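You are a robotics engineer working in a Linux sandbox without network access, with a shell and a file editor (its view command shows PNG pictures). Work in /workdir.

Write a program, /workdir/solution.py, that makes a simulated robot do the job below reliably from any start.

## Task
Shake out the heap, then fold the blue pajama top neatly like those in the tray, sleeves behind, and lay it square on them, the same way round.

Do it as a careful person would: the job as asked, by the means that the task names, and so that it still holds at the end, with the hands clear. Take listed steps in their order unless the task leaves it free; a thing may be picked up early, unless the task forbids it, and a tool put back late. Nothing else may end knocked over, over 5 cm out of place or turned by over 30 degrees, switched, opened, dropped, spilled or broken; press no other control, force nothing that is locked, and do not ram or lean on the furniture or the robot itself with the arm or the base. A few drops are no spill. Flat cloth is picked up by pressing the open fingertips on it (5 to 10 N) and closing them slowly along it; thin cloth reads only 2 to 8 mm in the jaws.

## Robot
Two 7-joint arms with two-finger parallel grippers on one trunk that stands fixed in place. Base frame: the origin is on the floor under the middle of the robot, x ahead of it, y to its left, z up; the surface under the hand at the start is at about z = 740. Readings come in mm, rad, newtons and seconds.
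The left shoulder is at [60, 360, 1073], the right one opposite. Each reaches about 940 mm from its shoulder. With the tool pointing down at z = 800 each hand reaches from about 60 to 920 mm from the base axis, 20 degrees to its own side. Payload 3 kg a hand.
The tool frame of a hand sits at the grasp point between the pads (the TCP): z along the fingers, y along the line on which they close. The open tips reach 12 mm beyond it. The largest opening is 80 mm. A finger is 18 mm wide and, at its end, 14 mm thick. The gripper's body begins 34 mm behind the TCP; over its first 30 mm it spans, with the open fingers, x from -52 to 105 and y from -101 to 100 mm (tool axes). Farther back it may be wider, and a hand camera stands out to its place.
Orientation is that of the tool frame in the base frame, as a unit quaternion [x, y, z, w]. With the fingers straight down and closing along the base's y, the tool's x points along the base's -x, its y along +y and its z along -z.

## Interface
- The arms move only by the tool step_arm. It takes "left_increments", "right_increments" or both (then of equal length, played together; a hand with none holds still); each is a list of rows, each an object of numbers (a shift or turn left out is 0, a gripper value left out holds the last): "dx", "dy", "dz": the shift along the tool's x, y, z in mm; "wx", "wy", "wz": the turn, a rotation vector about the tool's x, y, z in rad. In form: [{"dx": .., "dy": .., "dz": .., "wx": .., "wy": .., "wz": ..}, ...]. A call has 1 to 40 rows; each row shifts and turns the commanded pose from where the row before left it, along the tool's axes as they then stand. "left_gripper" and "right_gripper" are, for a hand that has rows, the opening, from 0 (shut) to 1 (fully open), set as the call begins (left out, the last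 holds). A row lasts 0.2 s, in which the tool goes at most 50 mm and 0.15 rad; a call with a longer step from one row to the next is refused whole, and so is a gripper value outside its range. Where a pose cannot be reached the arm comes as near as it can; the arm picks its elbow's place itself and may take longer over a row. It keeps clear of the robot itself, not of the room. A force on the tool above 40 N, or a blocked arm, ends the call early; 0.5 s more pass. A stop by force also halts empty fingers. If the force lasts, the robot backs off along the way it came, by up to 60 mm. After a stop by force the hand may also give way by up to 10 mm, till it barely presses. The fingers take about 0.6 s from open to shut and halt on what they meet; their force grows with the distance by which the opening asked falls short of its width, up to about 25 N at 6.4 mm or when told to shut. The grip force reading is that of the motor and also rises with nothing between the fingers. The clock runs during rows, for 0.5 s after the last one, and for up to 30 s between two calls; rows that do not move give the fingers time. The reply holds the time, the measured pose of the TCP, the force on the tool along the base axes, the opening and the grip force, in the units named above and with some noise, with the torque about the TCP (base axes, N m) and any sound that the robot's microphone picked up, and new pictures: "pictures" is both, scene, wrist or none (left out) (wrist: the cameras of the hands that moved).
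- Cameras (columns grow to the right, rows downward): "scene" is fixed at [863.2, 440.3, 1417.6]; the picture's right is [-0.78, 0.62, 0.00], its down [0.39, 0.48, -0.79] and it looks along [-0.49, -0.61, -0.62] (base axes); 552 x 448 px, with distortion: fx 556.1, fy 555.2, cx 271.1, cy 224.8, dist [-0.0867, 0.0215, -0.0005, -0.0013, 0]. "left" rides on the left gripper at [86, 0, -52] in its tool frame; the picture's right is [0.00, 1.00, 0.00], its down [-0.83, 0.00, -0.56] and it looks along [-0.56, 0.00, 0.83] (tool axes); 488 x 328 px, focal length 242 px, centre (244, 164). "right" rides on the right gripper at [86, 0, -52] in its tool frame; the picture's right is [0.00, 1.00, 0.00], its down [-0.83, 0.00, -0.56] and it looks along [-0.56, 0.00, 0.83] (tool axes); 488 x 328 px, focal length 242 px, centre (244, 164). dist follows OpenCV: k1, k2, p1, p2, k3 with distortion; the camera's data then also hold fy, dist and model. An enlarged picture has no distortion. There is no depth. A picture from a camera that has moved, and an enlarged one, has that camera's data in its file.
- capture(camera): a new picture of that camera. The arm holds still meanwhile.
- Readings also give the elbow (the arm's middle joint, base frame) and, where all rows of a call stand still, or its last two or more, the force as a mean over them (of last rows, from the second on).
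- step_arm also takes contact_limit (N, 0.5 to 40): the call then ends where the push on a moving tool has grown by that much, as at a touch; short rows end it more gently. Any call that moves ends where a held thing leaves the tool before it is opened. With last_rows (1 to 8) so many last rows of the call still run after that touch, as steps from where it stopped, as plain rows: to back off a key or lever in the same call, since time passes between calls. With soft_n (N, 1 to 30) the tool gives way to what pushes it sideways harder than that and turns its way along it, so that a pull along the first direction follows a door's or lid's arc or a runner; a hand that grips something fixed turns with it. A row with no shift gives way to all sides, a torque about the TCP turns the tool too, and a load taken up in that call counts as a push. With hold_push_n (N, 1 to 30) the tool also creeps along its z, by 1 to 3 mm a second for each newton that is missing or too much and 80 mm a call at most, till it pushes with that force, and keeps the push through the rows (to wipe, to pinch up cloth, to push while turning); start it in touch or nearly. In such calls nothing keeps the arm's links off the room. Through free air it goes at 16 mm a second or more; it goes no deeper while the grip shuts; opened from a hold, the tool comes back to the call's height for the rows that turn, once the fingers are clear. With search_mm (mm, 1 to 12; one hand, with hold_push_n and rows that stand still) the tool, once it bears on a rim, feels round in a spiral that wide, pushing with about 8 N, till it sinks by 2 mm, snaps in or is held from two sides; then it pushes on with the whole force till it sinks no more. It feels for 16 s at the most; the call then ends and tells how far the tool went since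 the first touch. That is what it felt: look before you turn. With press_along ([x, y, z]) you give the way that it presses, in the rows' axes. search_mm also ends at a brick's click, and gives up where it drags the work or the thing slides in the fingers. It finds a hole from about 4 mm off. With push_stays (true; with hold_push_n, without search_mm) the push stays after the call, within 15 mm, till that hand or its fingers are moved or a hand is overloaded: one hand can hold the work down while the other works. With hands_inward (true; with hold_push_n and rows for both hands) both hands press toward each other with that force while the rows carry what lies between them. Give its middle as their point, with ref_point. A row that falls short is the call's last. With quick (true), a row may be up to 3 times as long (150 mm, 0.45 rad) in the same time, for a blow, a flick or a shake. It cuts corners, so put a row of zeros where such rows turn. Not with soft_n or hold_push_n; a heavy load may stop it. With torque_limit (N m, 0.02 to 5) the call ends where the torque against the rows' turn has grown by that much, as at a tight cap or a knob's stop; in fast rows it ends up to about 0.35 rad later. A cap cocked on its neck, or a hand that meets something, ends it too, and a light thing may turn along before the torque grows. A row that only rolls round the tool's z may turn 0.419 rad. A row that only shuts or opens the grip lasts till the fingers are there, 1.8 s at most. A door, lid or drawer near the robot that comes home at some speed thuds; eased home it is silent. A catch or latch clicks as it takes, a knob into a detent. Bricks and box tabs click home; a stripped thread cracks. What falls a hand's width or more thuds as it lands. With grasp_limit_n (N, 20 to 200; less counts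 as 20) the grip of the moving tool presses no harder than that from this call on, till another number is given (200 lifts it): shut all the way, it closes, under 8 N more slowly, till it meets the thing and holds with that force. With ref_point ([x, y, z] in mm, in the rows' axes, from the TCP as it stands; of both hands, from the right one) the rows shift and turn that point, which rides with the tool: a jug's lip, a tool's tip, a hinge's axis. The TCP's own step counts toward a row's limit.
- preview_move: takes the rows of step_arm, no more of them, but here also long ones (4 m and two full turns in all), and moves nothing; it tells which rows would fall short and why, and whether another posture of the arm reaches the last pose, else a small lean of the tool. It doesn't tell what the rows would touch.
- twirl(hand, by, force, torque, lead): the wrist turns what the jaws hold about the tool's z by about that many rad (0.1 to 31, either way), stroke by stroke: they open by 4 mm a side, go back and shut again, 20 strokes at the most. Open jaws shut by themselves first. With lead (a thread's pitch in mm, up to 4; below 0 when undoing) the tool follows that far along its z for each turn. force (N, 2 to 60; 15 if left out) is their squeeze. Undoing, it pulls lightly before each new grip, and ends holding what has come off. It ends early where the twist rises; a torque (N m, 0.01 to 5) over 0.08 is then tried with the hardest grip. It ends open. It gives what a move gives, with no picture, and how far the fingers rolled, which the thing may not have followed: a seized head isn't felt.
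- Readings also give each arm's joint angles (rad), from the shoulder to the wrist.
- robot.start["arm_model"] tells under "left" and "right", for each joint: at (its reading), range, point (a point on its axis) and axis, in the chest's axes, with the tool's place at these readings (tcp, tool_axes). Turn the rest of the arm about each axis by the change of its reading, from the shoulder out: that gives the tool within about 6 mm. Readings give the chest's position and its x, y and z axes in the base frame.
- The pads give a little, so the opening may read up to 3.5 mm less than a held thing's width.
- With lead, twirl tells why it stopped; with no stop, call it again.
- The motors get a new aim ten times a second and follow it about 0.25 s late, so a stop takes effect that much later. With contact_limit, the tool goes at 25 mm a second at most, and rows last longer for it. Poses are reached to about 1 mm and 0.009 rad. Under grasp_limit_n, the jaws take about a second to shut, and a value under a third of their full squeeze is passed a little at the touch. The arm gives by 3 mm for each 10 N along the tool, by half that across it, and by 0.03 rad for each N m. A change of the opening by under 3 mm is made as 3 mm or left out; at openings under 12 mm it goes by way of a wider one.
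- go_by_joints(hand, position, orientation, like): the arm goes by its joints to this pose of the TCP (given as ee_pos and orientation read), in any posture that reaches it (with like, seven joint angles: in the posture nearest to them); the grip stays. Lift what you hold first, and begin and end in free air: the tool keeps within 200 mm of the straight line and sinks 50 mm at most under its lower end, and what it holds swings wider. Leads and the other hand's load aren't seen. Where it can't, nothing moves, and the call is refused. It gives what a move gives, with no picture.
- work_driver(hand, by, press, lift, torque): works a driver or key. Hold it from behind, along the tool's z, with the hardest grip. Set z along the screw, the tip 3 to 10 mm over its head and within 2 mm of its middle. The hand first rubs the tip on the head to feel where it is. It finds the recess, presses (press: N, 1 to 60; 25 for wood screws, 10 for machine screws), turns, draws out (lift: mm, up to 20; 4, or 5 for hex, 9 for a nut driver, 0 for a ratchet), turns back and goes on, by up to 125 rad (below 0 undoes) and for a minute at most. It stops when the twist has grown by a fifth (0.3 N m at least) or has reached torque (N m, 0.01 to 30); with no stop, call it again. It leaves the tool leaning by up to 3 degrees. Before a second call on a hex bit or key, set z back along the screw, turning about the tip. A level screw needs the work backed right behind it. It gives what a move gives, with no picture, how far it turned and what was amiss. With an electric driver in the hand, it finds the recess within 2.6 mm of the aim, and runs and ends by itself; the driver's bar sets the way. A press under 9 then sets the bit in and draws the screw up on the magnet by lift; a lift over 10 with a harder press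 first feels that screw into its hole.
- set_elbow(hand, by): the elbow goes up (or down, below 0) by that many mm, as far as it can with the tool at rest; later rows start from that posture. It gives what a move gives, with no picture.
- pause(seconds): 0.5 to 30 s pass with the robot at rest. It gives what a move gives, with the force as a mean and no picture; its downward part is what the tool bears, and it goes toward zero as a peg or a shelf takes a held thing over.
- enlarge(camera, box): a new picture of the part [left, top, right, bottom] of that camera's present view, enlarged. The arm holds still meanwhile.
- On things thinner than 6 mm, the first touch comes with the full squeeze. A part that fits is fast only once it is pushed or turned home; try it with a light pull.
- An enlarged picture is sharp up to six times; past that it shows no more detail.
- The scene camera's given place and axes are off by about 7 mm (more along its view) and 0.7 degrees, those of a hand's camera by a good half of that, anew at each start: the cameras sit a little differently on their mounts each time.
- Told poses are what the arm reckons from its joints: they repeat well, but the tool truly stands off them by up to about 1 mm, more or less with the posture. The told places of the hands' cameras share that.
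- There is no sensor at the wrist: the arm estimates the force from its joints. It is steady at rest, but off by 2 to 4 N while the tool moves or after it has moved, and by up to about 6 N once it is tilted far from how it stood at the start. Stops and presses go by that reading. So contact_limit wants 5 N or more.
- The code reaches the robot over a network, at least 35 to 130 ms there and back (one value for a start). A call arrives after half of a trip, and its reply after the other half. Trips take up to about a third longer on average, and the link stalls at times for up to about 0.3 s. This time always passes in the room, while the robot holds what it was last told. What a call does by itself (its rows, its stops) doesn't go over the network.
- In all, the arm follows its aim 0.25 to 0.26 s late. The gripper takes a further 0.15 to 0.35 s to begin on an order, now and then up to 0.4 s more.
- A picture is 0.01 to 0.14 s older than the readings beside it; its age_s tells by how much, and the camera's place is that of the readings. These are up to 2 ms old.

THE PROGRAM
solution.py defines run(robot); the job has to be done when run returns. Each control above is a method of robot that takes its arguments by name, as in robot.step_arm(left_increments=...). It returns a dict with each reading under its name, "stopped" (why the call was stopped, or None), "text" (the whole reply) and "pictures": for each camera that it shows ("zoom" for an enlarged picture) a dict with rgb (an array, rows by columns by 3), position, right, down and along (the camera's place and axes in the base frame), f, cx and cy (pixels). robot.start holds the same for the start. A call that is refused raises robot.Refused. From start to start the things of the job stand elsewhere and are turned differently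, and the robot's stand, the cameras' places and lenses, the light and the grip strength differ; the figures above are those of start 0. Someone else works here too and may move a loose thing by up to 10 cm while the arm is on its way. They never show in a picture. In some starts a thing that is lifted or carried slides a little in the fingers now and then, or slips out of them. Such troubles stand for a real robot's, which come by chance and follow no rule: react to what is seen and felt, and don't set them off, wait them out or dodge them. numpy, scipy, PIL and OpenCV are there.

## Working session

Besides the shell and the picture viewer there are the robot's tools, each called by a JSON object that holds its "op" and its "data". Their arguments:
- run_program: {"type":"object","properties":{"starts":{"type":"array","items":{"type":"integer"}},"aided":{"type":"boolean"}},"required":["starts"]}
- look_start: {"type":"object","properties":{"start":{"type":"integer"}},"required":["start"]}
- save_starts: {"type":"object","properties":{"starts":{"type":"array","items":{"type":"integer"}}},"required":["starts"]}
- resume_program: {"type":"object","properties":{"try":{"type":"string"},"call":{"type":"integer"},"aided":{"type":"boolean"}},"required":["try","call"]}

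Start 0 reads:
clock: 0.0
left_ee_pos: [619.1, 260.6, 1010.7]
left_orientation: [0.001, 1.0, 0.0, 0.0]
left_contact_force: [0.0, 0.0, 0.0]
left_wrist_torque: [0.0, 0.0, 0.0]
left_finger_gap: 79.9
left_grip_force: 0.0
left_joint angles: [0.091, 0.124, 0.087, 2.075, -0.014, 0.944, 0.183]
left_elbow: [179.1, 342.1, 1376.0]
right_ee_pos: [480.7, -246.9, 1105.3]
right_orientation: [0.0, 1.0, 0.0, 0.001]
right_contact_force: [0.0, 0.0, 0.0]
right_wrist_torque: [0.0, 0.0, 0.0]
right_finger_gap: 79.9
right_grip_force: 0.0
right_joint angles: [0.12, -0.368, 0.131, 2.367, 0.052, 1.14, 0.22]
right_elbow: [21.1, -354.1, 1396.9]
chest position: [-0.1, 0.0, 1073.0]
chest axes: [[1.0, -0.0002, 0.0], [0.0002, 1.0, 0.0], [0.0, 0.0, 1.0]]
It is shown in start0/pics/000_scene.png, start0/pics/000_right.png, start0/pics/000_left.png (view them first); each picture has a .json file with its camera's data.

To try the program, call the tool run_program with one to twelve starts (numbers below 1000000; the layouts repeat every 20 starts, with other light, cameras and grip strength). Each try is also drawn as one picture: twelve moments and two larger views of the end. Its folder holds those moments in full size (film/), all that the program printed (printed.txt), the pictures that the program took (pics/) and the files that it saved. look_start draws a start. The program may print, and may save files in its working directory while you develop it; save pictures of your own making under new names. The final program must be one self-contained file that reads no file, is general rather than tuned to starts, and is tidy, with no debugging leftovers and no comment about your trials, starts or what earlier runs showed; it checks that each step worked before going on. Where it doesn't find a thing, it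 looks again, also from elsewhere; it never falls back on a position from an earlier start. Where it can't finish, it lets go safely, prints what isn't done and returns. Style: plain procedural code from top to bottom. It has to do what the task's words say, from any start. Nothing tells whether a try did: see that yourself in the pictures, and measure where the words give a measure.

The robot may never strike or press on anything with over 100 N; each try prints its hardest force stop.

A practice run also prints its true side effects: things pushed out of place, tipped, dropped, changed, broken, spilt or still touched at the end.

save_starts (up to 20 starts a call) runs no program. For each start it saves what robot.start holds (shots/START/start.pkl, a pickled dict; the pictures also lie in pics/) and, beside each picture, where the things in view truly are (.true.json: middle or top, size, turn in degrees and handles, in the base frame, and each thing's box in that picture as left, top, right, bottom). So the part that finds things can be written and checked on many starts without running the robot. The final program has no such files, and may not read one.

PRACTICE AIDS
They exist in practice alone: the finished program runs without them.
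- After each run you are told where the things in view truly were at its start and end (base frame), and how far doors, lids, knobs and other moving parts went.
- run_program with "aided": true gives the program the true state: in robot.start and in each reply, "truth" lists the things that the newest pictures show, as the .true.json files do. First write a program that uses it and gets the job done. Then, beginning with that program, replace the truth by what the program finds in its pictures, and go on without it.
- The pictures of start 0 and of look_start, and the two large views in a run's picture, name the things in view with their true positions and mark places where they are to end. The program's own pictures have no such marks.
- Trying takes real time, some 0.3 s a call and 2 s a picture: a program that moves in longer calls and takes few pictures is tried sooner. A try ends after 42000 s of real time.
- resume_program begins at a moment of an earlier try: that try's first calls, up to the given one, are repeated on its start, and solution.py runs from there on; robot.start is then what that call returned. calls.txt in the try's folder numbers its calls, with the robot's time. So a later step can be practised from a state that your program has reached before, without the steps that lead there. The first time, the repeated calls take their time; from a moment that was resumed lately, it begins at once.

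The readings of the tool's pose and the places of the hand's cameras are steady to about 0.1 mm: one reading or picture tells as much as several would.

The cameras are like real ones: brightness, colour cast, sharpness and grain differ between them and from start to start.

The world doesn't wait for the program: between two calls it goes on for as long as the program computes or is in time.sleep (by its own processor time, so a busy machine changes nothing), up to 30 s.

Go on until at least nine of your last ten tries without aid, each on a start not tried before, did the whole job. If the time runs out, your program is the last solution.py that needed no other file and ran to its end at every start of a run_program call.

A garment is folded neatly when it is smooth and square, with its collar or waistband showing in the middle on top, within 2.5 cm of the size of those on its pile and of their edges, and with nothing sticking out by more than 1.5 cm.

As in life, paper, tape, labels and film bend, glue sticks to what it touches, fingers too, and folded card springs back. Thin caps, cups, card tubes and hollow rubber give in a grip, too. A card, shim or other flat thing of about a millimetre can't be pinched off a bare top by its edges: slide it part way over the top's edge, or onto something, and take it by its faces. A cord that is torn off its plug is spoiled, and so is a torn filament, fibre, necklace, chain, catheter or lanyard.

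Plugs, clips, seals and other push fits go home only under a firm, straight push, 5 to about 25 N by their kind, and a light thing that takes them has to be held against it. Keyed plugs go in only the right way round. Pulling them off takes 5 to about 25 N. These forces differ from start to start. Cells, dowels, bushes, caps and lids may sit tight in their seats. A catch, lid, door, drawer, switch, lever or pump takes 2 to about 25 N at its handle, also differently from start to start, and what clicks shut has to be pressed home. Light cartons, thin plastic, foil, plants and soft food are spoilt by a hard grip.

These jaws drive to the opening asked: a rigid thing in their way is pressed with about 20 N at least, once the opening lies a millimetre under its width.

```bash
cd /workdir; ls -laR . | head -50; cat start0/pics/*.json; nproc; free -g; python3 -V; pip list 2>/dev/null
```

```text
.:
total 16
drwxr-xr-x  4 agent agent 4096 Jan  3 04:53 .
drwxr-xr-x 22 root  root  4096 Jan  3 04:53 ..
drwxr-xr-x  2 agent agent 4096 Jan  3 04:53 pics
drwxr-xr-x  3 agent agent 4096 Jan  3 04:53 start0

./pics:
total 8
drwxr-xr-x 2 agent agent 4096 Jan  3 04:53 .
drwxr-xr-x 4 agent agent 4096 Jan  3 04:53 ..

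./start0:
total 12
drwxr-xr-x 3 agent agent 4096 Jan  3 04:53 .
drwxr-xr-x 4 agent agent 4096 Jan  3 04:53 ..
drwxr-xr-x 2 agent agent 4096 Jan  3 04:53 pics

./start0/pics:
total 692
drwxr-xr-x 2 agent agent   4096 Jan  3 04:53 .
drwxr-xr-x 3 agent agent   4096 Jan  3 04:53 ..
-rw-r--r-- 1 agent agent    192 Jan  1  1970 000_left.json
-rw-r--r-- 1 agent agent 214249 Jan  1  1970 000_left.png
-rw-r--r-- 1 agent agent    193 Jan  1  1970 000_right.json
-rw-r--r-- 1 agent agent 183994 Jan  1  1970 000_right.png
-rw-r--r-- 1 agent agent    275 Jan  1  1970 000_scene.json
-rw-r--r-- 1 agent agent 286600 Jan  1  1970 000_scene.png
{"position": [532.0, 260.6, 1062.3], "right": [-0.0002, 1.0, -0.0005], "down": [0.8271, 0.0004, 0.562], "along": [0.562, -0.0003, -0.8271], "f": 242.2, "cx": 244.0, "cy": 164.0, "age_s": 0.03}{"position": [394.6, -247.5, 1157.2], "right": [-0.0011, 1.0, 0.0002], "down": [0.8265, 0.0008, 0.5629], "along": [0.5629, 0.0008, -0.8265], "f": 242.2, "cx": 244.0, "cy": 164.0, "age_s": 0.03}{"position": [863.2, 440.3, 1417.6], "right": [-0.7807, 0.6249, 0.0], "down": [0.3852, 0.4812, -0.7874], "along": [-0.492, -0.6148, -0.6164], "f": 556.1, "cx": 271.1, "cy": 224.8, "fy": 555.2, "dist": [-0.0867, 0.0215, -0.0005, -0.0013, 0], "model": "radial", "age_s": 0.035}2
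               total        used        free      shared  buff/cache   available
Mem:               3           0           3           0           0           3
Swap:              0           0           0
Python 3.13.15
```

View /workdir/start0/pics/000_scene.png

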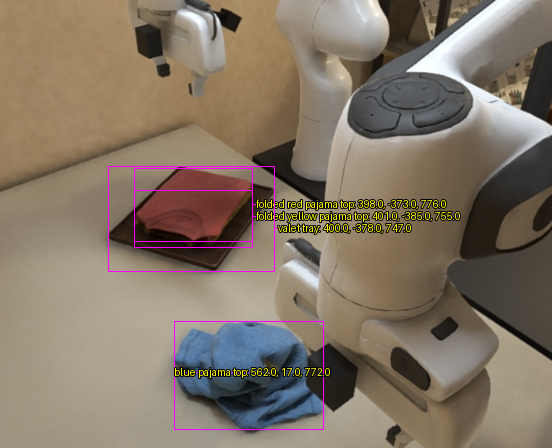

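View /workdir/start0/pics/000_left.png

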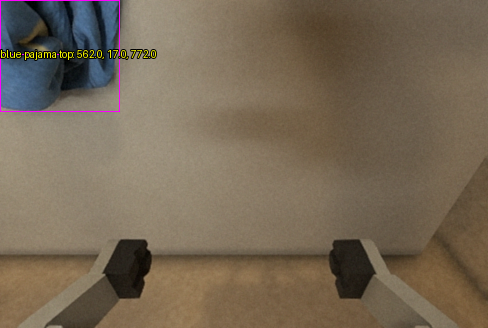

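View /workdir/start0/pics/000_right.png

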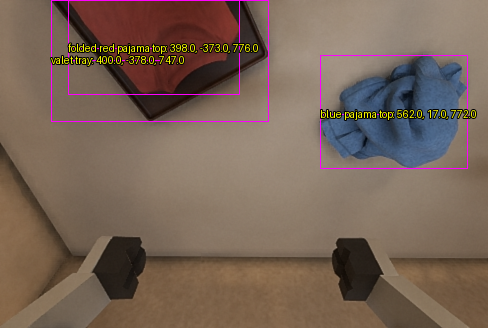

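{"op": "save_starts", "data": {"starts": [0,1,2,3,4,5,6,7,8,9,10,11,12,13,14,15,16,17,18,19]}}

```text
shots/0: start.pkl, pics/000_scene.true.json, pics/000_right.true.json, pics/000_left.true.json
shots/1: start.pkl, pics/000_scene.true.json, pics/000_right.true.json, pics/000_left.true.json
shots/2: start.pkl, pics/000_scene.true.json, pics/000_right.true.json, pics/000_left.true.json
shots/3: start.pkl, pics/000_scene.true.json, pics/000_right.true.json, pics/000_left.true.json
shots/4: start.pkl, pics/000_scene.true.json, pics/000_right.true.json, pics/000_left.true.json
shots/5: start.pkl, pics/000_scene.true.json, pics/000_right.true.json, pics/000_left.true.json
shots/6: start.pkl, pics/000_scene.true.json, pics/000_right.true.json, pics/000_left.true.json
shots/7: start.pkl, pics/000_scene.true.json, pics/000_right.true.json, pics/000_left.true.json
shots/8: start.pkl, pics/000_scene.true.json, pics/000_right.true.json, pics/000_left.true.json
shots/9: start.pkl, pics/000_scene.true.json, pics/000_right.true.json, pics/000_left.true.json
shots/10: start.pkl, pics/000_scene.true.json, pics/000_right.true.json, pics/000_left.true.json
shots/11: start.pkl, pics/000_scene.true.json, pics/000_right.true.json, pics/000_left.true.json
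shots/12: start.pkl, pics/000_scene.true.json, pics/000_right.true.json, pics/000_left.true.json
shots/13: start.pkl, pics/000_scene.true.json, pics/000_right.true.json, pics/000_left.true.json
shots/14: start.pkl, pics/000_scene.true.json, pics/000_right.true.json, pics/000_left.true.json
shots/15: start.pkl, pics/000_scene.true.json, pics/000_right.true.json, pics/000_left.true.json
shots/16: start.pkl, pics/000_scene.true.json, pics/000_right.true.json, pics/000_left.true.json
shots/17: start.pkl, pics/000_scene.true.json, pics/000_right.true.json, pics/000_left.true.json
shots/18: start.pkl, pics/000_scene.true.json, pics/000_right.true.json, pics/000_left.true.json
shots/19: start.pkl, pics/000_scene.true.json, pics/000_right.true.json, pics/000_left.true.json
```

```bash
cd /workdir; python3 -c "
import numpy, scipy, cv2, PIL; print(numpy.__version__, scipy.__version__, cv2.__version__, PIL.__version__)
import pkgutil; print([m.name for m in pkgutil.iter_modules() if 'site-packages' in str(m.module_finder)])"; which gcc g++ cc clang; ls shots shots/0 shots/0/*
```

```text
2.3.5 1.16.1 4.12.0 12.3.0
['OpenGL', 'PIL', 'absl', 'etils', 'fsspec', 'glfw', 'importlib_resources', 'mujoco', 'numpy', 'scipy', 'typing_extensions', 'zipp']
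shots/0/start.pkl

shots:
0
1
10
11
12
13
14
15
16
17
18
19
2
3
4
5
6
7
8
9

shots/0:
pics
start.pkl

shots/0/pics:
000_left.json
000_left.png
000_left.true.json
000_right.json
000_right.png
000_right.true.json
000_scene.json
000_scene.png
000_scene.true.jsonwhich: no gcc in (/usr/local/sbin:/usr/local/bin:/usr/sbin:/usr/bin:/sbin:/bin)
which: no g++ in (/usr/local/sbin:/usr/local/bin:/usr/sbin:/usr/bin:/sbin:/bin)
which: no cc in (/usr/local/sbin:/usr/local/bin:/usr/sbin:/usr/bin:/sbin:/bin)
which: no clang in (/usr/local/sbin:/usr/local/bin:/usr/sbin:/usr/bin:/sbin:/bin)
```

```bash
cd /workdir; cat shots/0/pics/000_scene.true.json; echo; python3 -c "
import pickle,json,numpy as np
s=pickle.load(open('shots/0/start.pkl','rb'))
for k,v in s.items():
    if k=='pictures':
        for c,p in v.items(): print(c,{a:(b if a!='rgb' else b.shape) for a,b in p.items()})
    else: print(k,v)
for i in range(20):
    s=pickle.load(open(f'shots/{i}/start.pkl','rb'))
    T={}
    for c in ['scene','left','right']:
        for t in json.load(open(f'shots/{i}/pics/000_{c}.true.json')): T[t['name']]=t
    print(i,s['pictures']['scene']['position'],s['chest position'],s['left_ee_pos'],s['right_ee_pos'])
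    for t in T.values(): print('   ',{k:v for k,v in t.items() if k!='box'})
"
python3 -c "
from PIL import Image
for c,(w,h) in {'scene':(552,448),'left':(488,328),'right':(488,328)}.items():
  for k in range(2 if c=='scene' else 1):
    n=12 if c=='scene' else 20
    M=Image.new('RGB',(w*4,h*(n//4)))
    for i in range(n):
        if i+k*12<20: M.paste(Image.open(f'/workdir/shots/{i+k*12}/pics/000_{c}.png'),(w*(i%4),h*(i//4)))
    M.save(f'/tmp/m_{c}{k}.png')
"
```

```text
{"time_s": 0.0, "things": [{"name": "blue pajama top", "centre": [562.0, 17.0, 772.0], "corners": [[647.0, -51.0, 742.0], [519.0, 131.0, 743.0], [477.0, 92.0, 744.0], [579.0, -109.0, 748.0]], "top_z": 851.0, "own_corners": [[484.0, 33.0, 741.0], [557.0, 22.0, 741.0], [585.0, -91.0, 741.0], [528.0, 105.0, 741.0]], "lies_open": 0.2, "neck": [638.0, -26.0, 745.0], "box": [174, 321, 323, 429]}, {"name": "folded red pajama top", "centre": [398.0, -373.0, 776.0], "size": [189.0, 229.0, 21.0], "yaw": -61.0, "tilt": 0, "foot_top_z": [766.0, 787.0], "box": [134, 168, 252, 241]}, {"name": "folded yellow pajama top", "centre": [401.0, -385.0, 755.0], "size": [189.0, 229.0, 21.0], "yaw": -63.0, "tilt": 0, "foot_top_z": [743.0, 767.0], "box": [134, 190, 252, 247]}, {"name": "valet tray", "centre": [400.0, -378.0, 747.0], "size": [240.0, 280.0, 14.0], "yaw": -62.0, "tilt": 0, "foot_top_z": [740.0, 754.0], "box": [108, 166, 274, 271]}]}
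stopped None
text clock: 0.0
left_ee_pos: [619.1, 260.6, 1010.7]
left_orientation: [0.001, 1.0, 0.0, 0.0]
left_contact_force: [0.0, 0.0, 0.0]
left_wrist_torque: [0.0, 0.0, 0.0]
left_finger_gap: 79.9
left_grip_force: 0.0
left_joint angles: [0.091, 0.124, 0.087, 2.075, -0.014, 0.944, 0.183]
left_elbow: [179.1, 342.1, 1376.0]
right_ee_pos: [480.7, -246.9, 1105.3]
right_orientation: [0.0, 1.0, 0.0, 0.001]
right_contact_force: [0.0, 0.0, 0.0]
right_wrist_torque: [0.0, 0.0, 0.0]
right_finger_gap: 79.9
right_grip_force: 0.0
right_joint angles: [0.12, -0.368, 0.131, 2.367, 0.052, 1.14, 0.22]
right_elbow: [21.1, -354.1, 1396.9]
chest position: [-0.1, 0.0, 1073.0]
chest axes: [[1.0, -0.0002, 0.0], [0.0002, 1.0, 0.0], [0.0, 0.0, 1.0]]
clock 0.0
left_ee_pos [619.1, 260.6, 1010.7]
left_orientation [0.001, 1.0, 0.0, 0.0]
left_contact_force [0.0, 0.0, 0.0]
left_wrist_torque [0.0, 0.0, 0.0]
left_finger_gap 79.9
left_grip_force 0.0
left_joint angles [0.091, 0.124, 0.087, 2.075, -0.014, 0.944, 0.183]
left_elbow [179.1, 342.1, 1376.0]
right_ee_pos [480.7, -246.9, 1105.3]
right_orientation [0.0, 1.0, 0.0, 0.001]
right_contact_force [0.0, 0.0, 0.0]
right_wrist_torque [0.0, 0.0, 0.0]
right_finger_gap 79.9
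right_grip_force 0.0
right_joint angles [0.12, -0.368, 0.131, 2.367, 0.052, 1.14, 0.22]
right_elbow [21.1, -354.1, 1396.9]
chest position [-0.1, 0.0, 1073.0]
chest axes [[1.0, -0.0002, 0.0], [0.0002, 1.0, 0.0], [0.0, 0.0, 1.0]]
scene {'position': array([ 863.2,  440.3, 1417.6]), 'right': array([-0.7807,  0.6249,  0.    ]), 'down': array([ 0.3852,  0.4812, -0.7874]), 'along': array([-0.492 , -0.6148, -0.6164]), 'f': 556.1, 'cx': 271.1, 'cy': 224.8, 'fy': 555.2, 'dist': array([-0.0867,  0.0215, -0.0005, -0.0013,  0.    ]), 'model': 'radial', 'age_s': 0.035, 'rgb': (448, 552, 3)}
right {'position': array([ 394.6, -247.5, 1157.2]), 'right': array([-1.1e-03,  1.0e+00,  2.0e-04]), 'down': array([8.265e-01, 8.000e-04, 5.629e-01]), 'along': array([ 5.629e-01,  8.000e-04, -8.265e-01]), 'f': 242.2, 'cx': 244.0, 'cy': 164.0, 'age_s': 0.03, 'rgb': (328, 488, 3)}
left {'position': array([ 532. ,  260.6, 1062.3]), 'right': array([-2.e-04,  1.e+00, -5.e-04]), 'down': array([8.271e-01, 4.000e-04, 5.620e-01]), 'along': array([ 5.620e-01, -3.000e-04, -8.271e-01]), 'f': 242.2, 'cx': 244.0, 'cy': 164.0, 'age_s': 0.03, 'rgb': (328, 488, 3)}
arm_model {'left': {'at': [0.09006, 0.12339, 0.08796, 2.0752, -0.01309, 0.94352, 0.18413], 'range': [[-2.86234, 2.86234], [-1.72788, 1.72788], [-2.86234, 2.86234], [0.10472, 3.03687], [-2.86234, 2.86234], [-0.57596, 3.12414], [-3.64774, 2.07694]], 'point': [[60.0, 360.0, 0.0], [60.0, 360.0, 0.0], [98.7, 356.5, 313.6], [179.3, 342.0, 303.5], [532.7, 276.9, 144.8], [532.7, 276.9, 144.8], [619.2, 260.7, 37.8]], 'axis': [[0.0, 0.0, -1.0], [0.0899, 0.9959, 0.0], [-0.1226, 0.0111, -0.9924], [0.1764, 0.9843, -0.0108], [-0.7957, 0.149, 0.587], [0.184, 0.9829, -0.0002], [0.0002, 0.0001, 1.0]], 'slides': [False, False, False, False, False, False, False], 'tcp': [619.1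, 260.7, -62.2], 'tool_axes': [[-1.0, 0.0009, 0.0002], [0.0009, 1.0, -0.0001], [-0.0002, -0.0001, -1.0]]}, 'right': {'at': [0.11973, -0.36844, 0.13003, 2.36632, 0.05184, 1.14022, 0.21974], 'range': [[-2.86234, 2.86234], [-1.72788, 1.72788], [-2.86234, 2.86234], [0.10472, 3.03687], [-2.86234, 2.86234], [-0.57596, 3.12414], [-3.64774, 2.07694]], 'point': [[60.0, -360.0, 0.0], [60.0, -360.0, 0.0], [-53.0, -373.6, 294.8], [21.5, -353.9, 324.3], [394.8, -266.1, 239.3], [394.8, -266.1, 239.3], [480.8, -246.9, 132.4]], 'axis': [[0.0, 0.0, 1.0], [-0.1195, 0.9928, 0.0], [-0.3576, -0.0431, 0.9329], [-0.2386, 0.97, -0.0467], [0.8873, 0.1982, -0.4163], [-0.2179, 0.976, 0.0004], [0.001, 0.0007, -1.0]], 'slides': [False, False, False, False, False, False, False], 'tcp': [480.9, -246.8, 32.4], 'tool_axes': [[-1.0, 0.0001, -0.001], [0.0001, 1.0, 0.0007], [0.001, 0.0007, -1.0]]}}Traceback (most recent call last):
  File "<string>", line 12, in <module>
    for t in json.load(open(f'shots/{i}/pics/000_{c}.true.json')): T[t['name']]=t
                                                                     ~^^^^^^^^
TypeError: string indices must be integers, not 'str'
```

View /tmp/m_scene0.png

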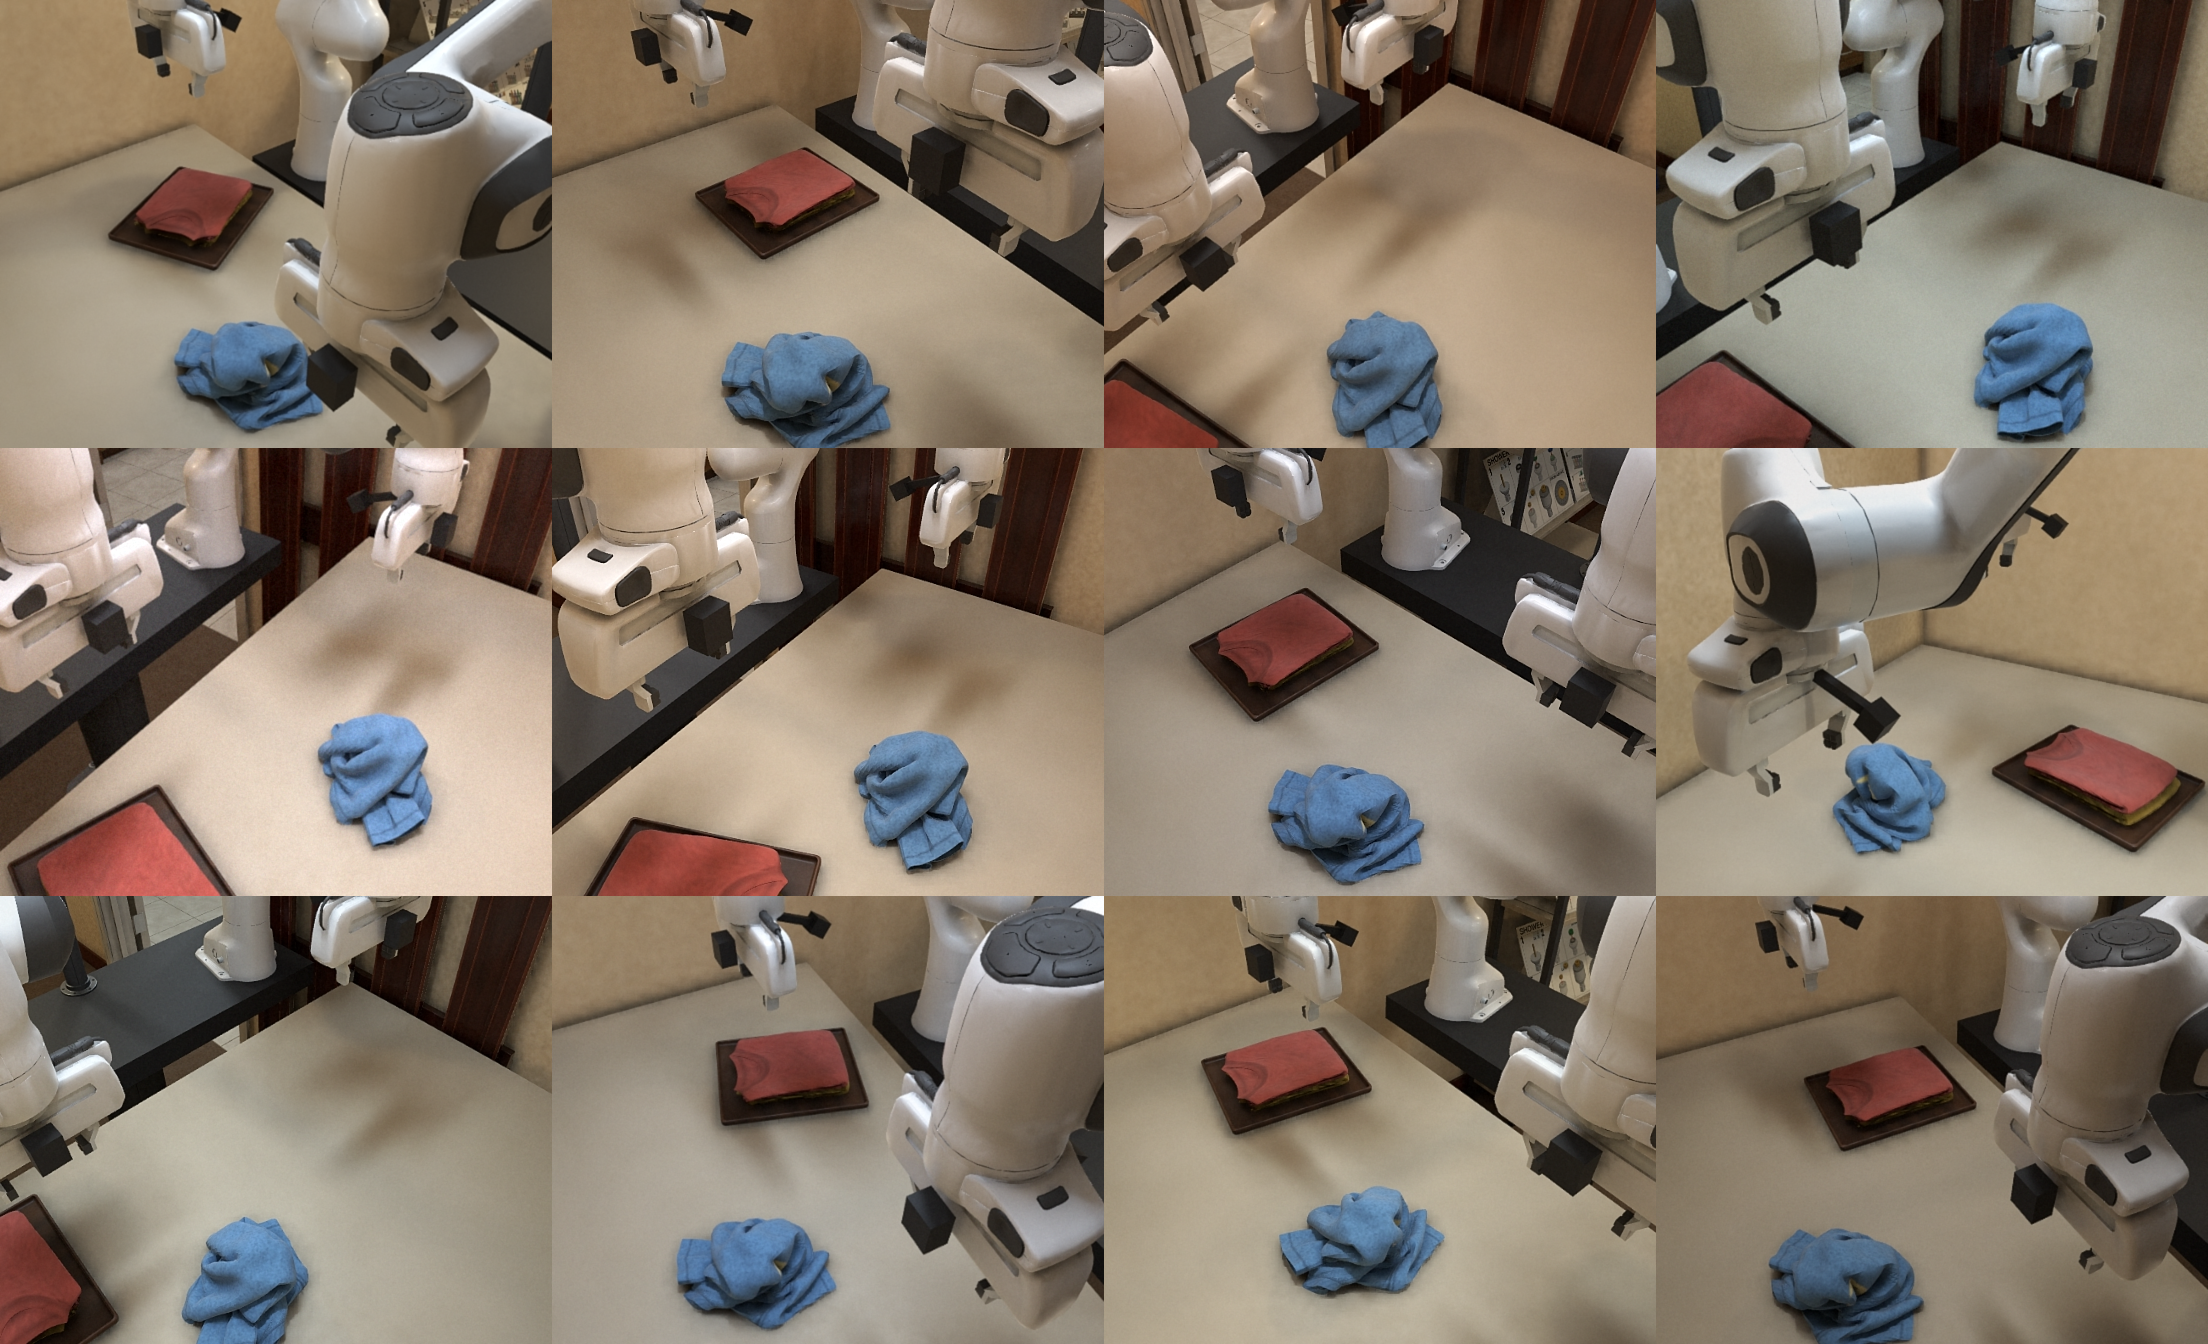

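View /tmp/m_scene1.png

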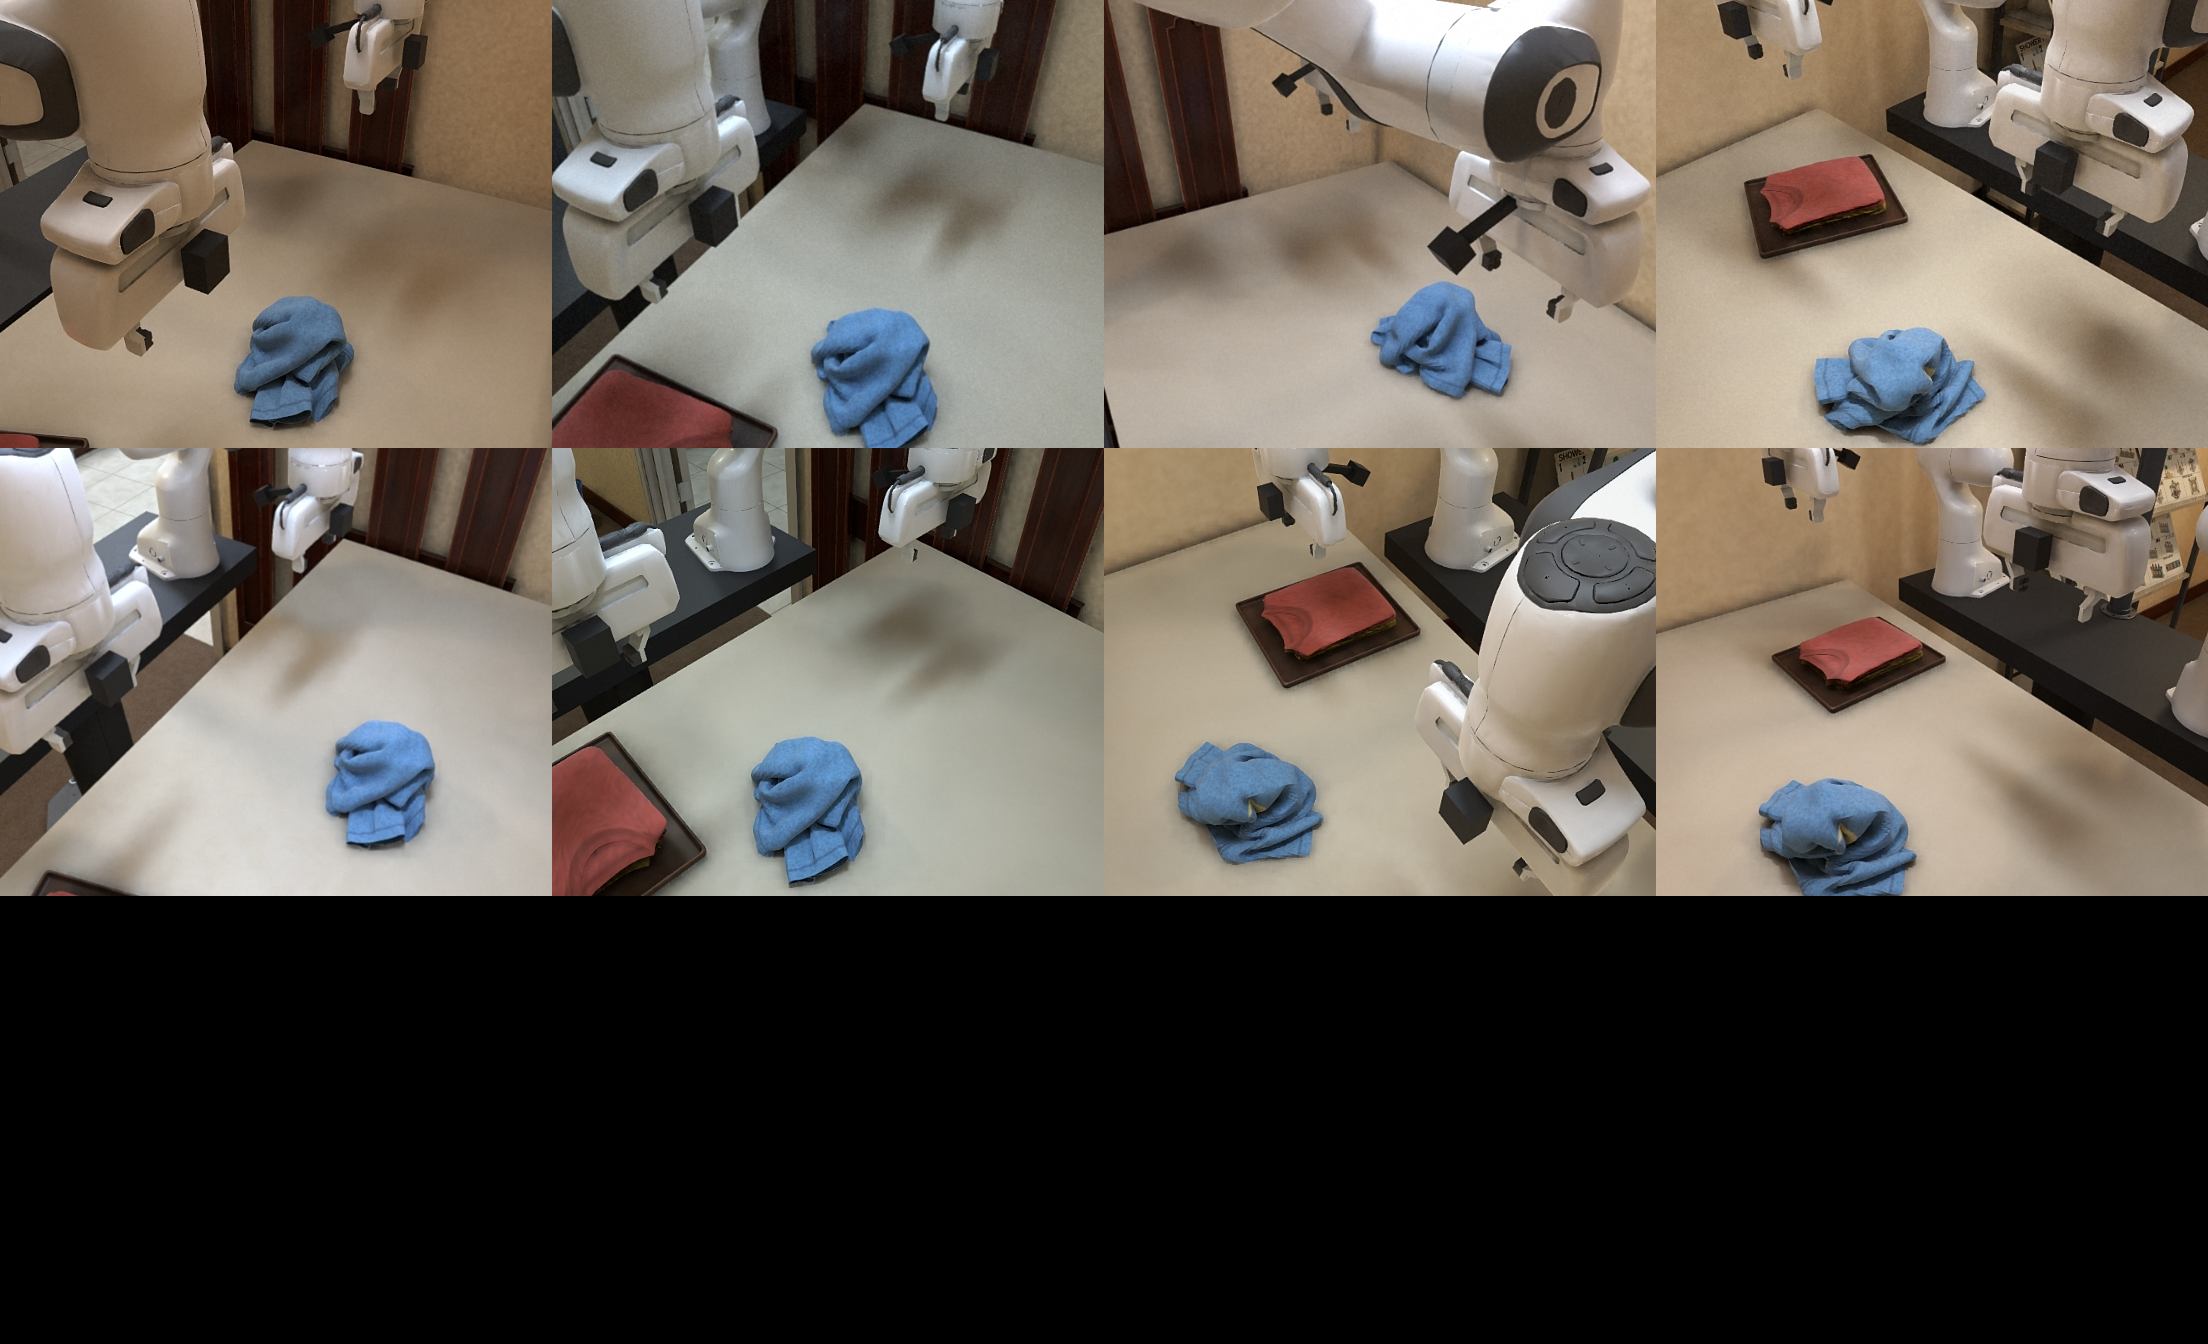

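```bash
cd /workdir; python3 -c "
import pickle,json,numpy as np
for i in range(20):
    s=pickle.load(open(f'shots/{i}/start.pkl','rb'))
    T={}
    for c in ['scene','left','right']:
        for t in json.load(open(f'shots/{i}/pics/000_{c}.true.json'))['things']: T[t['name']]=t
    b=T['blue pajama top']; oc=np.array(b['own_corners']); d=oc[3]-oc[2]
    r=T.get('folded red pajama top',{}); tr=T.get('valet tray',{})
    print(i,s['pictures']['scene']['position'].round(),s['chest position'][2],b['centre'],'ang',round(np.degrees(np.arctan2(d[1],d[0]))),round(np.linalg.norm(d)),round(np.linalg.norm(oc[0]-b['neck'])),b['top_z'],'| red',r.get('centre'),r.get('yaw'),r.get('size'),tr.get('centre'),tr.get('yaw'), len(T), s['pictures']['left']['f'])
"

```

```text
0 [ 863.  440. 1418.] 1073.0 [562.0, 17.0, 772.0] ang 106 204 165 851.0 | red [398.0, -373.0, 776.0] -61.0 [189.0, 229.0, 21.0] [400.0, -378.0, 747.0] -62.0 4 242.2
1 [ 898.  530. 1383.] 1073.1 [662.0, 170.0, 772.0] ang 113 205 164 851.0 | red [434.0, -211.0, 776.0] -86.0 [189.0, 229.0, 21.0] [433.0, -216.0, 747.0] -88.0 4 242.2
2 [ 866. -334. 1478.] 1073.1 [642.0, -27.0, 772.0] ang 128 204 164 851.0 | red [465.0, -348.0, 776.0] -82.0 [189.0, 229.0, 21.0] [465.0, -353.0, 747.0] -83.0 3 242.2
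3 [ 894. -620. 1346.] 1072.9 [686.0, -84.0, 772.0] ang 105 204 165 851.0 | red [436.0, -448.0, 776.0] -90.0 [189.0, 229.0, 21.0] [435.0, -453.0, 747.0] -91.0 3 242.2
4 [ 868. -503. 1467.] 1072.9 [694.0, 4.0, 772.0] ang 126 205 164 851.0 | red [532.0, -364.0, 776.0] -107.0 [189.0, 229.0, 21.0] [529.0, -368.0, 747.0] -108.0 4 242.2
5 [ 798. -551. 1391.] 1073.0 [623.0, -36.0, 772.0] ang 121 205 164 851.0 | red [477.0, -355.0, 776.0] -68.0 [189.0, 229.0, 21.0] [478.0, -360.0, 747.0] -70.0 4 242.2
6 [ 913.  329. 1471.] 1073.0 [651.0, 21.0, 772.0] ang 99 204 165 851.0 | red [475.0, -322.0, 776.0] -95.0 [189.0, 229.0, 21.0] [473.0, -327.0, 747.0] -96.0 4 242.2
7 [ 213.  479. 1294.] 1073.1 [652.0, -122.0, 772.0] ang 97 205 164 851.0 | red [383.0, -350.0, 776.0] -106.0 [189.0, 229.0, 21.0] [380.0, -355.0, 747.0] -107.0 4 242.2
8 [ 973. -421. 1487.] 1072.9 [704.0, -213.0, 772.0] ang 112 205 165 851.0 | red [476.0, -488.0, 776.0] -92.0 [189.0, 229.0, 21.0] [475.0, -493.0, 747.0] -93.0 4 242.2
9 [ 740.  426. 1497.] 1073.1 [664.0, 26.0, 772.0] ang 138 204 164 851.0 | red [445.0, -349.0, 776.0] -105.0 [189.0, 229.0, 21.0] [442.0, -354.0, 747.0] -106.0 4 242.2
10 [ 935.  431. 1440.] 1072.9 [648.0, 53.0, 772.0] ang 144 204 164 851.0 | red [531.0, -363.0, 776.0] -100.0 [189.0, 229.0, 21.0] [529.0, -368.0, 747.0] -101.0 4 242.2
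11 [ 775.  517. 1423.] 1072.9 [679.0, 74.0, 772.0] ang 109 204 165 851.0 | red [437.0, -301.0, 776.0] -91.0 [189.0, 229.0, 21.0] [435.0, -306.0, 747.0] -92.0 4 242.2
12 [ 874. -511. 1377.] 1073.0 [630.0, 3.0, 772.0] ang 96 204 164 851.0 | red [376.0, -413.0, 776.0] -65.0 [189.0, 229.0, 21.0] [377.0, -418.0, 747.0] -66.0 3 242.2
13 [ 821. -568. 1403.] 1073.0 [656.0, -139.0, 772.0] ang 123 204 164 851.0 | red [455.0, -400.0, 776.0] -85.0 [189.0, 229.0, 21.0] [454.0, -405.0, 747.0] -86.0 3 242.2
14 [ 225. -538. 1365.] 1073.1 [656.0, -23.0, 772.0] ang 105 204 164 851.0 | red [404.0, -434.0, 776.0] -116.0 [189.0, 229.0, 21.0] [401.0, -438.0, 747.0] -117.0 3 242.2
15 [ 945.  443. 1403.] 1073.0 [686.0, 125.0, 772.0] ang 124 204 164 851.0 | red [511.0, -288.0, 776.0] -112.0 [189.0, 229.0, 21.0] [508.0, -293.0, 747.0] -113.0 4 242.2
16 [ 835. -499. 1483.] 1073.1 [710.0, 20.0, 772.0] ang 100 204 165 851.0 | red [547.0, -437.0, 776.0] -71.0 [189.0, 229.0, 21.0] [547.0, -442.0, 747.0] -73.0 4 242.2
17 [ 970. -293. 1444.] 1073.0 [641.0, 15.0, 772.0] ang 133 205 164 851.0 | red [461.0, -247.0, 776.0] -91.0 [189.0, 229.0, 21.0] [459.0, -251.0, 747.0] -92.0 4 242.2
18 [ 782.  400. 1496.] 1073.2 [707.0, -31.0, 772.0] ang 103 204 164 851.0 | red [420.0, -304.0, 776.0] -92.0 [189.0, 229.0, 21.0] [419.0, -309.0, 747.0] -93.0 4 242.2
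19 [ 910.  584. 1304.] 1073.0 [745.0, 177.0, 772.0] ang 97 204 165 851.0 | red [478.0, -188.0, 776.0] -86.0 [189.0, 229.0, 21.0] [477.0, -194.0, 747.0] -87.0 4 242.2
```

{"op": "look_start", "data": {"start": 7}}

```text
clock: 0.0
left_ee_pos: [562.8, 141.1, 1002.8]
left_orientation: [0.0, 1.0, 0.0, 0.0]
left_contact_force: [0.0, 0.0, 0.0]
left_wrist_torque: [0.0, 0.0, 0.0]
left_finger_gap: 79.9
left_grip_force: 0.1
left_joint angles: [0.321, 0.079, 0.093, 2.155, -0.009, 0.908, 0.417]
left_elbow: [159.1, 319.0, 1381.0]
right_ee_pos: [569.7, -308.3, 1104.4]
right_orientation: [0.0, 1.0, 0.0, 0.0]
right_contact_force: [0.0, 0.0, 0.0]
right_wrist_torque: [0.0, 0.0, 0.0]
right_finger_gap: 79.9
right_grip_force: 0.0
right_joint angles: [0.038, -0.129, 0.061, 2.131, 0.009, 1.14, 0.094]
right_elbow: [101.2, -353.0, 1397.1]
chest position: [-0.2, 0.1, 1073.1]
chest axes: [[1.0, 0.0, 0.0], [0.0, 1.0, 0.0], [0.0, 0.0, 1.0]]
pictures: runs/002_start7/pics/000_scene.png, runs/002_start7/pics/000_right.png, runs/002_start7/pics/000_left.png
```

```bash
mkdir -p /workdir/dev; cd /workdir; cat > dev/base0.py <<'EOF'
import pickle, time
import cv2
import numpy as np
from scipy.spatial.transform import Rotation as Rot

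HANDS = ("left", "right")
DOWN = np.diag([-1.0, 1.0, -1.0])
S = {}

def ori(yaw=0.0, pitch=0.0, roll=0.0):
    # yaw about z; pitch>0: fingers lean toward +x (of yawed frame)
    return (Rot.from_euler("z", yaw, degrees=True) * Rot.from_euler("y", -pitch, degrees=True) * Rot.from_euler("x", roll, degrees=True)).as_matrix() @ DOWN

def pose(h):
    r = S["last"]
    return np.array(r[h + "_ee_pos"], float), Rot.from_quat(r[h + "_orientation"]).as_matrix()

def show(tag=""):
    r = S["last"]
    print(tag, "t=%.1f real=%.0f" % (r["clock"], time.time() - S["t0"]), "stop:", r["stopped"])
    for h in HANDS:
        print("   ", h[0], r[h + "_ee_pos"], "F", r[h + "_contact_force"], "gap", r[h + "_finger_gap"], r[h + "_grip_force"], "q", np.round(r[h + "_joint angles"], 2).tolist())

def play(robot, paths, grip=None, **kw):
    n = max(len(v) for v in paths.values())
    for a in range(0, n, 40):
        args = dict(kw)
        for h, path in paths.items():
            path = path + [path[-1]] * (n - len(path))
            p, R = pose(h)
            rows = []
            for q, Q in path[a:a + 40]:
                d = R.T @ (q - p); w = Rot.from_matrix(R.T @ Q).as_rotvec()
                rows.append(dict(zip(("dx", "dy", "dz", "wx", "wy", "wz"), map(float, [*d, *w]))))
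                p, R = q, Q
            args[h + "_increments"] = rows
            if grip and h in grip:
                args[h + "_gripper"] = float(grip[h])
        S["last"] = robot.step_arm(**args)
        if S["last"]["stopped"]:
            print("STOP", S["last"]["stopped"]); break
    return S["last"]

def go(robot, *legs, step=45, turn=0.14, **kw):
    hs = {h for leg in legs for h in leg}
    cur = {h: pose(h) for h in hs}
    paths = {h: [] for h in hs}
    for leg in legs:
        goal = {}
        for h in hs:
            g = leg.get(h, cur[h])
            goal[h] = (cur[h][0] if g[0] is None else np.array(g[0], float), cur[h][1] if g[1] is None else g[1])
        W = {h: Rot.from_matrix(cur[h][1].T @ goal[h][1]).as_rotvec() for h in hs}
        n = max(1, int(np.ceil(max(max(np.linalg.norm(goal[h][0] - cur[h][0]) / step, np.linalg.norm(W[h]) / turn) for h in hs))))
        for h in hs:
            for i in range(1, n + 1):
                paths[h].append((cur[h][0] + (goal[h][0] - cur[h][0]) * i / n, cur[h][1] @ Rot.from_rotvec(W[h] * i / n).as_matrix()))
        cur = goal
    return play(robot, paths, **kw)

def still(robot, hands, n, **kw):
    return play(robot, {h: [pose(h)] * n for h in hands}, **kw)

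def keep(pic, name):
    pickle.dump(pic, open(name + ".pkl", "wb"))
    return pic

def snap(robot, cam, name):
    return keep(robot.capture(camera=cam)["pictures"][cam], name)

def zoom(robot, cam, box, name):
    return keep(robot.enlarge(camera=cam, box=[int(b) for b in box])["pictures"]["zoom"], name)

def project(pic, P):
    d = np.asarray(P, float) - pic["position"]
    z = d @ pic["along"]; x = d @ pic["right"] / z; y = d @ pic["down"] / z
    if "dist" in pic and pic["dist"] is not None:
        k1, k2, p1, p2, k3 = pic["dist"]; r2 = x * x + y * y
        s = 1 + k1 * r2 + k2 * r2 ** 2 + k3 * r2 ** 3
        x, y = x * s + 2 * p1 * x * y + p2 * (r2 + 2 * x * x), y * s + p1 * (r2 + 2 * y * y) + 2 * p2 * x * y
    return np.stack([pic["cx"] + pic["f"] * x, pic["cy"] + pic.get("fy", pic["f"]) * y], -1)

def begin(robot):
    S["last"] = robot.start; S["t0"] = time.time()
EOF
cat > dev/e1.py <<'EOF'
def run(robot):
    begin(robot)
    print(robot.start.get("truth"))
    go(robot, {"left": ([620, 60, 1100], ori(0, -30)), "right": ([450, -380, 1100], ori(0, -30))})
    show(); print(S["last"]["text"])
    for h, c in (("left", [562, 17, 770]), ("right", [398, -373, 780])):
        p = snap(robot, h, h + "0")
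        u, v = project(p, c)
        z = zoom(robot, h, [u - 100, v - 100, u + 100, v + 100], h + "z")
        print({k: (v if k != "rgb" else v.shape) for k, v in z.items()})
    z = zoom(robot, "left", [0, 0, 488, 328], "full"); print(z["rgb"].shape)
    z = zoom(robot, "scene", [100, 150, 280, 280], "sz"); print(z["rgb"].shape)
    show()
    go(robot, {"left": ([562, 17, 900], ori(0, 0))})
    go(robot, {"left": ([562, 17, 790], None)}, step=15); show()
    still(robot, ["left"], 5, grip={"left": 0}); show()
    go(robot, {"left": ([562, 17, 1300], None), "right": ([500, -380, 1200], ori(70, 30))}, pictures="both"); show()
    print(S["last"].get("truth"))
EOF
cat dev/base0.py dev/e1.py > solution.py
```

```text
(no output)
```

{"op": "run_program", "data": {"starts": [0], "aided": true}}

```text
start 0: the program ran to its end; ended at 15 s after 11 calls; force stops 0; side effects: pajama top is still touched; picture: runs/003_start0/film.png
truly, at the start (base frame, mm): blue pajama top middle [562.0, 17.0, 772.0], its own corners (two of the hem, then the upper outer ends) [[484.0, 33.0, 741.0], [557.0, 22.0, 741.0], [585.0, -91.0, 741.0], [528.0, 105.0, 741.0]], the middle of its top edge [638.0, -26.0, 745.0], 20% lying open; folded red pajama top middle [398.0, -373.0, 776.0], turned -61.0 degrees; folded yellow pajama top middle [401.0, -385.0, 755.0], turned -63.0 degrees; valet tray middle [400.0, -378.0, 747.0], turned -62.0 degrees
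truly, at the end (base frame, mm): blue pajama top middle [564.0, 20.0, 1240.0], its own corners (two of the hem, then the upper outer ends) [[499.0, -7.0, 1167.0], [548.0, 12.0, 1217.0], [608.0, -45.0, 1170.0], [540.0, 55.0, 1080.0]], the middle of its top edge [645.0, 24.0, 1202.0], 13% lying open; folded red pajama top middle [398.0, -373.0, 776.0], turned -61.0 degrees
, 0.0, -0.261]
right_contact_force: [1.9, 1.6, -0.5]
right_wrist_torque: [-0.16, 0.28, 0.3]
right_finger_gap: 79.9
right_grip_force: 0.0
right_joint angles: [0.005, -0.155, -0.044, 2.128, -0.023, 1.696, -0.028]
right_elbow: [92.9, -363.1, 1397.9]
left joints allow a turn about the tool's z of: [4.363, -1.571]
right joints allow a turn about the tool's z of: [2.094, -3.665]
chest position: [-0.1, 0.0, 1073.0]
chest axes: [[1.0, 0.0, 0.0], [0.0, 1.0, 0.0], [0.0, 0.0, 1.0]]
{'position': array([ 570.5,   60.1, 1188.5]), 'right': array([-2.1e-03,  1.0e+00, -9.0e-04]), 'down': array([0.9971, 0.0021, 0.0755]), 'along': array([ 7.550e-02, -8.000e-04, -9.971e-01]), 'f': 397.2, 'cx': 285.0, 'cy': 203.4, 'age_s': 0.034, 'rgb': (328, 488, 3)}
{'position': array([ 401.9, -379.9, 1189. ]), 'right': array([2.8e-03, 1.0e+00, 1.0e-04]), 'down': array([ 0.9975, -0.0029,  0.0695]), 'along': array([ 6.950e-02, -1.000e-04, -9.976e-01]), 'f': 397.2, 'cx': 237.4, 'cy': 196.8, 'age_s': 0.024, 'rgb': (328, 488, 3)}
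(328, 488, 3)
(449, 552, 3)
 t=2.3 real=3 stop: None
    l [620.5, 60.1, 1100.4] F [2.1, -0.3, -1.0] gap 79.9 0.0 q [0.29, 0.67, 0.22, 1.0, 0.11, 1.95, 0.51]
    r [450.0, -379.3, 1100.5] F [1.9, 1.6, -0.5] gap 79.9 0.0 q [0.0, -0.16, -0.04, 2.13, -0.02, 1.7, -0.03]
 t=7.1 real=14 stop: None
    l [562.2, 17.0, 790.9] F [1.8, -0.3, 0.5] gap 79.9 0.1 q [0.46, 0.62, 0.14, 1.98, -0.15, 0.55, 0.7]
    r [449.6, -378.8, 1100.4] F [1.4, 1.5, 0.3] gap 79.9 0.1 q [0.01, -0.16, -0.04, 2.13, -0.02, 1.7, -0.03]
 t=11.1 real=53 stop: None
    l [561.5, 16.9, 791.0] F [2.0, -1.2, 0.0] gap 11.1 25.2 q [0.46, 0.62, 0.14, 1.98, -0.15, 0.56, 0.7]
    r [449.7, -378.8, 1100.3] F [1.4, 1.5, 0.2] gap 79.9 0.1 q [0.01, -0.16, -0.04, 2.13, -0.02, 1.7, -0.03]
 t=14.8 real=95 stop: None
    l [563.7, 18.0, 1299.9] F [0.5, -2.9, -3.9] gap 11.1 24.8 q [0.43, 0.25, 0.21, 1.15, -0.05, 1.75, 0.63]
    r [499.5, -380.0, 1200.2] F [0.7, -1.2, -1.8] gap 79.9 0.1 q [0.22, -0.49, -0.39, 2.27, 0.35, 1.22, -1.46]
[{'name': 'blue pajama top', 'centre': [564.0, 20.0, 1240.0], 'corners': [[661.0, 29.0, 1207.0], [468.0, 52.0, 1142.0], [480.0, -22.0, 1195.0], [617.0, -55.0, 1174.0]], 'top_z': 1334.0, 'own_corners': [[500.0, -7.0, 1167.0], [548.0, 12.0, 1217.0], [608.0, -45.0, 1169.0], [540.0, 56.0, 1080.0]], 'lies_open': 0.13, 'neck': [644.0, 25.0, 1202.0]}, {'name': 'folded red pajama top', 'centre': [398.0, -373.0, 776.0], 'size': [189.0, 229.0, 21.0], 'yaw': -61.0, 'tilt': 0, 'foot_top_z': [766.0, 787.0]}]
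```

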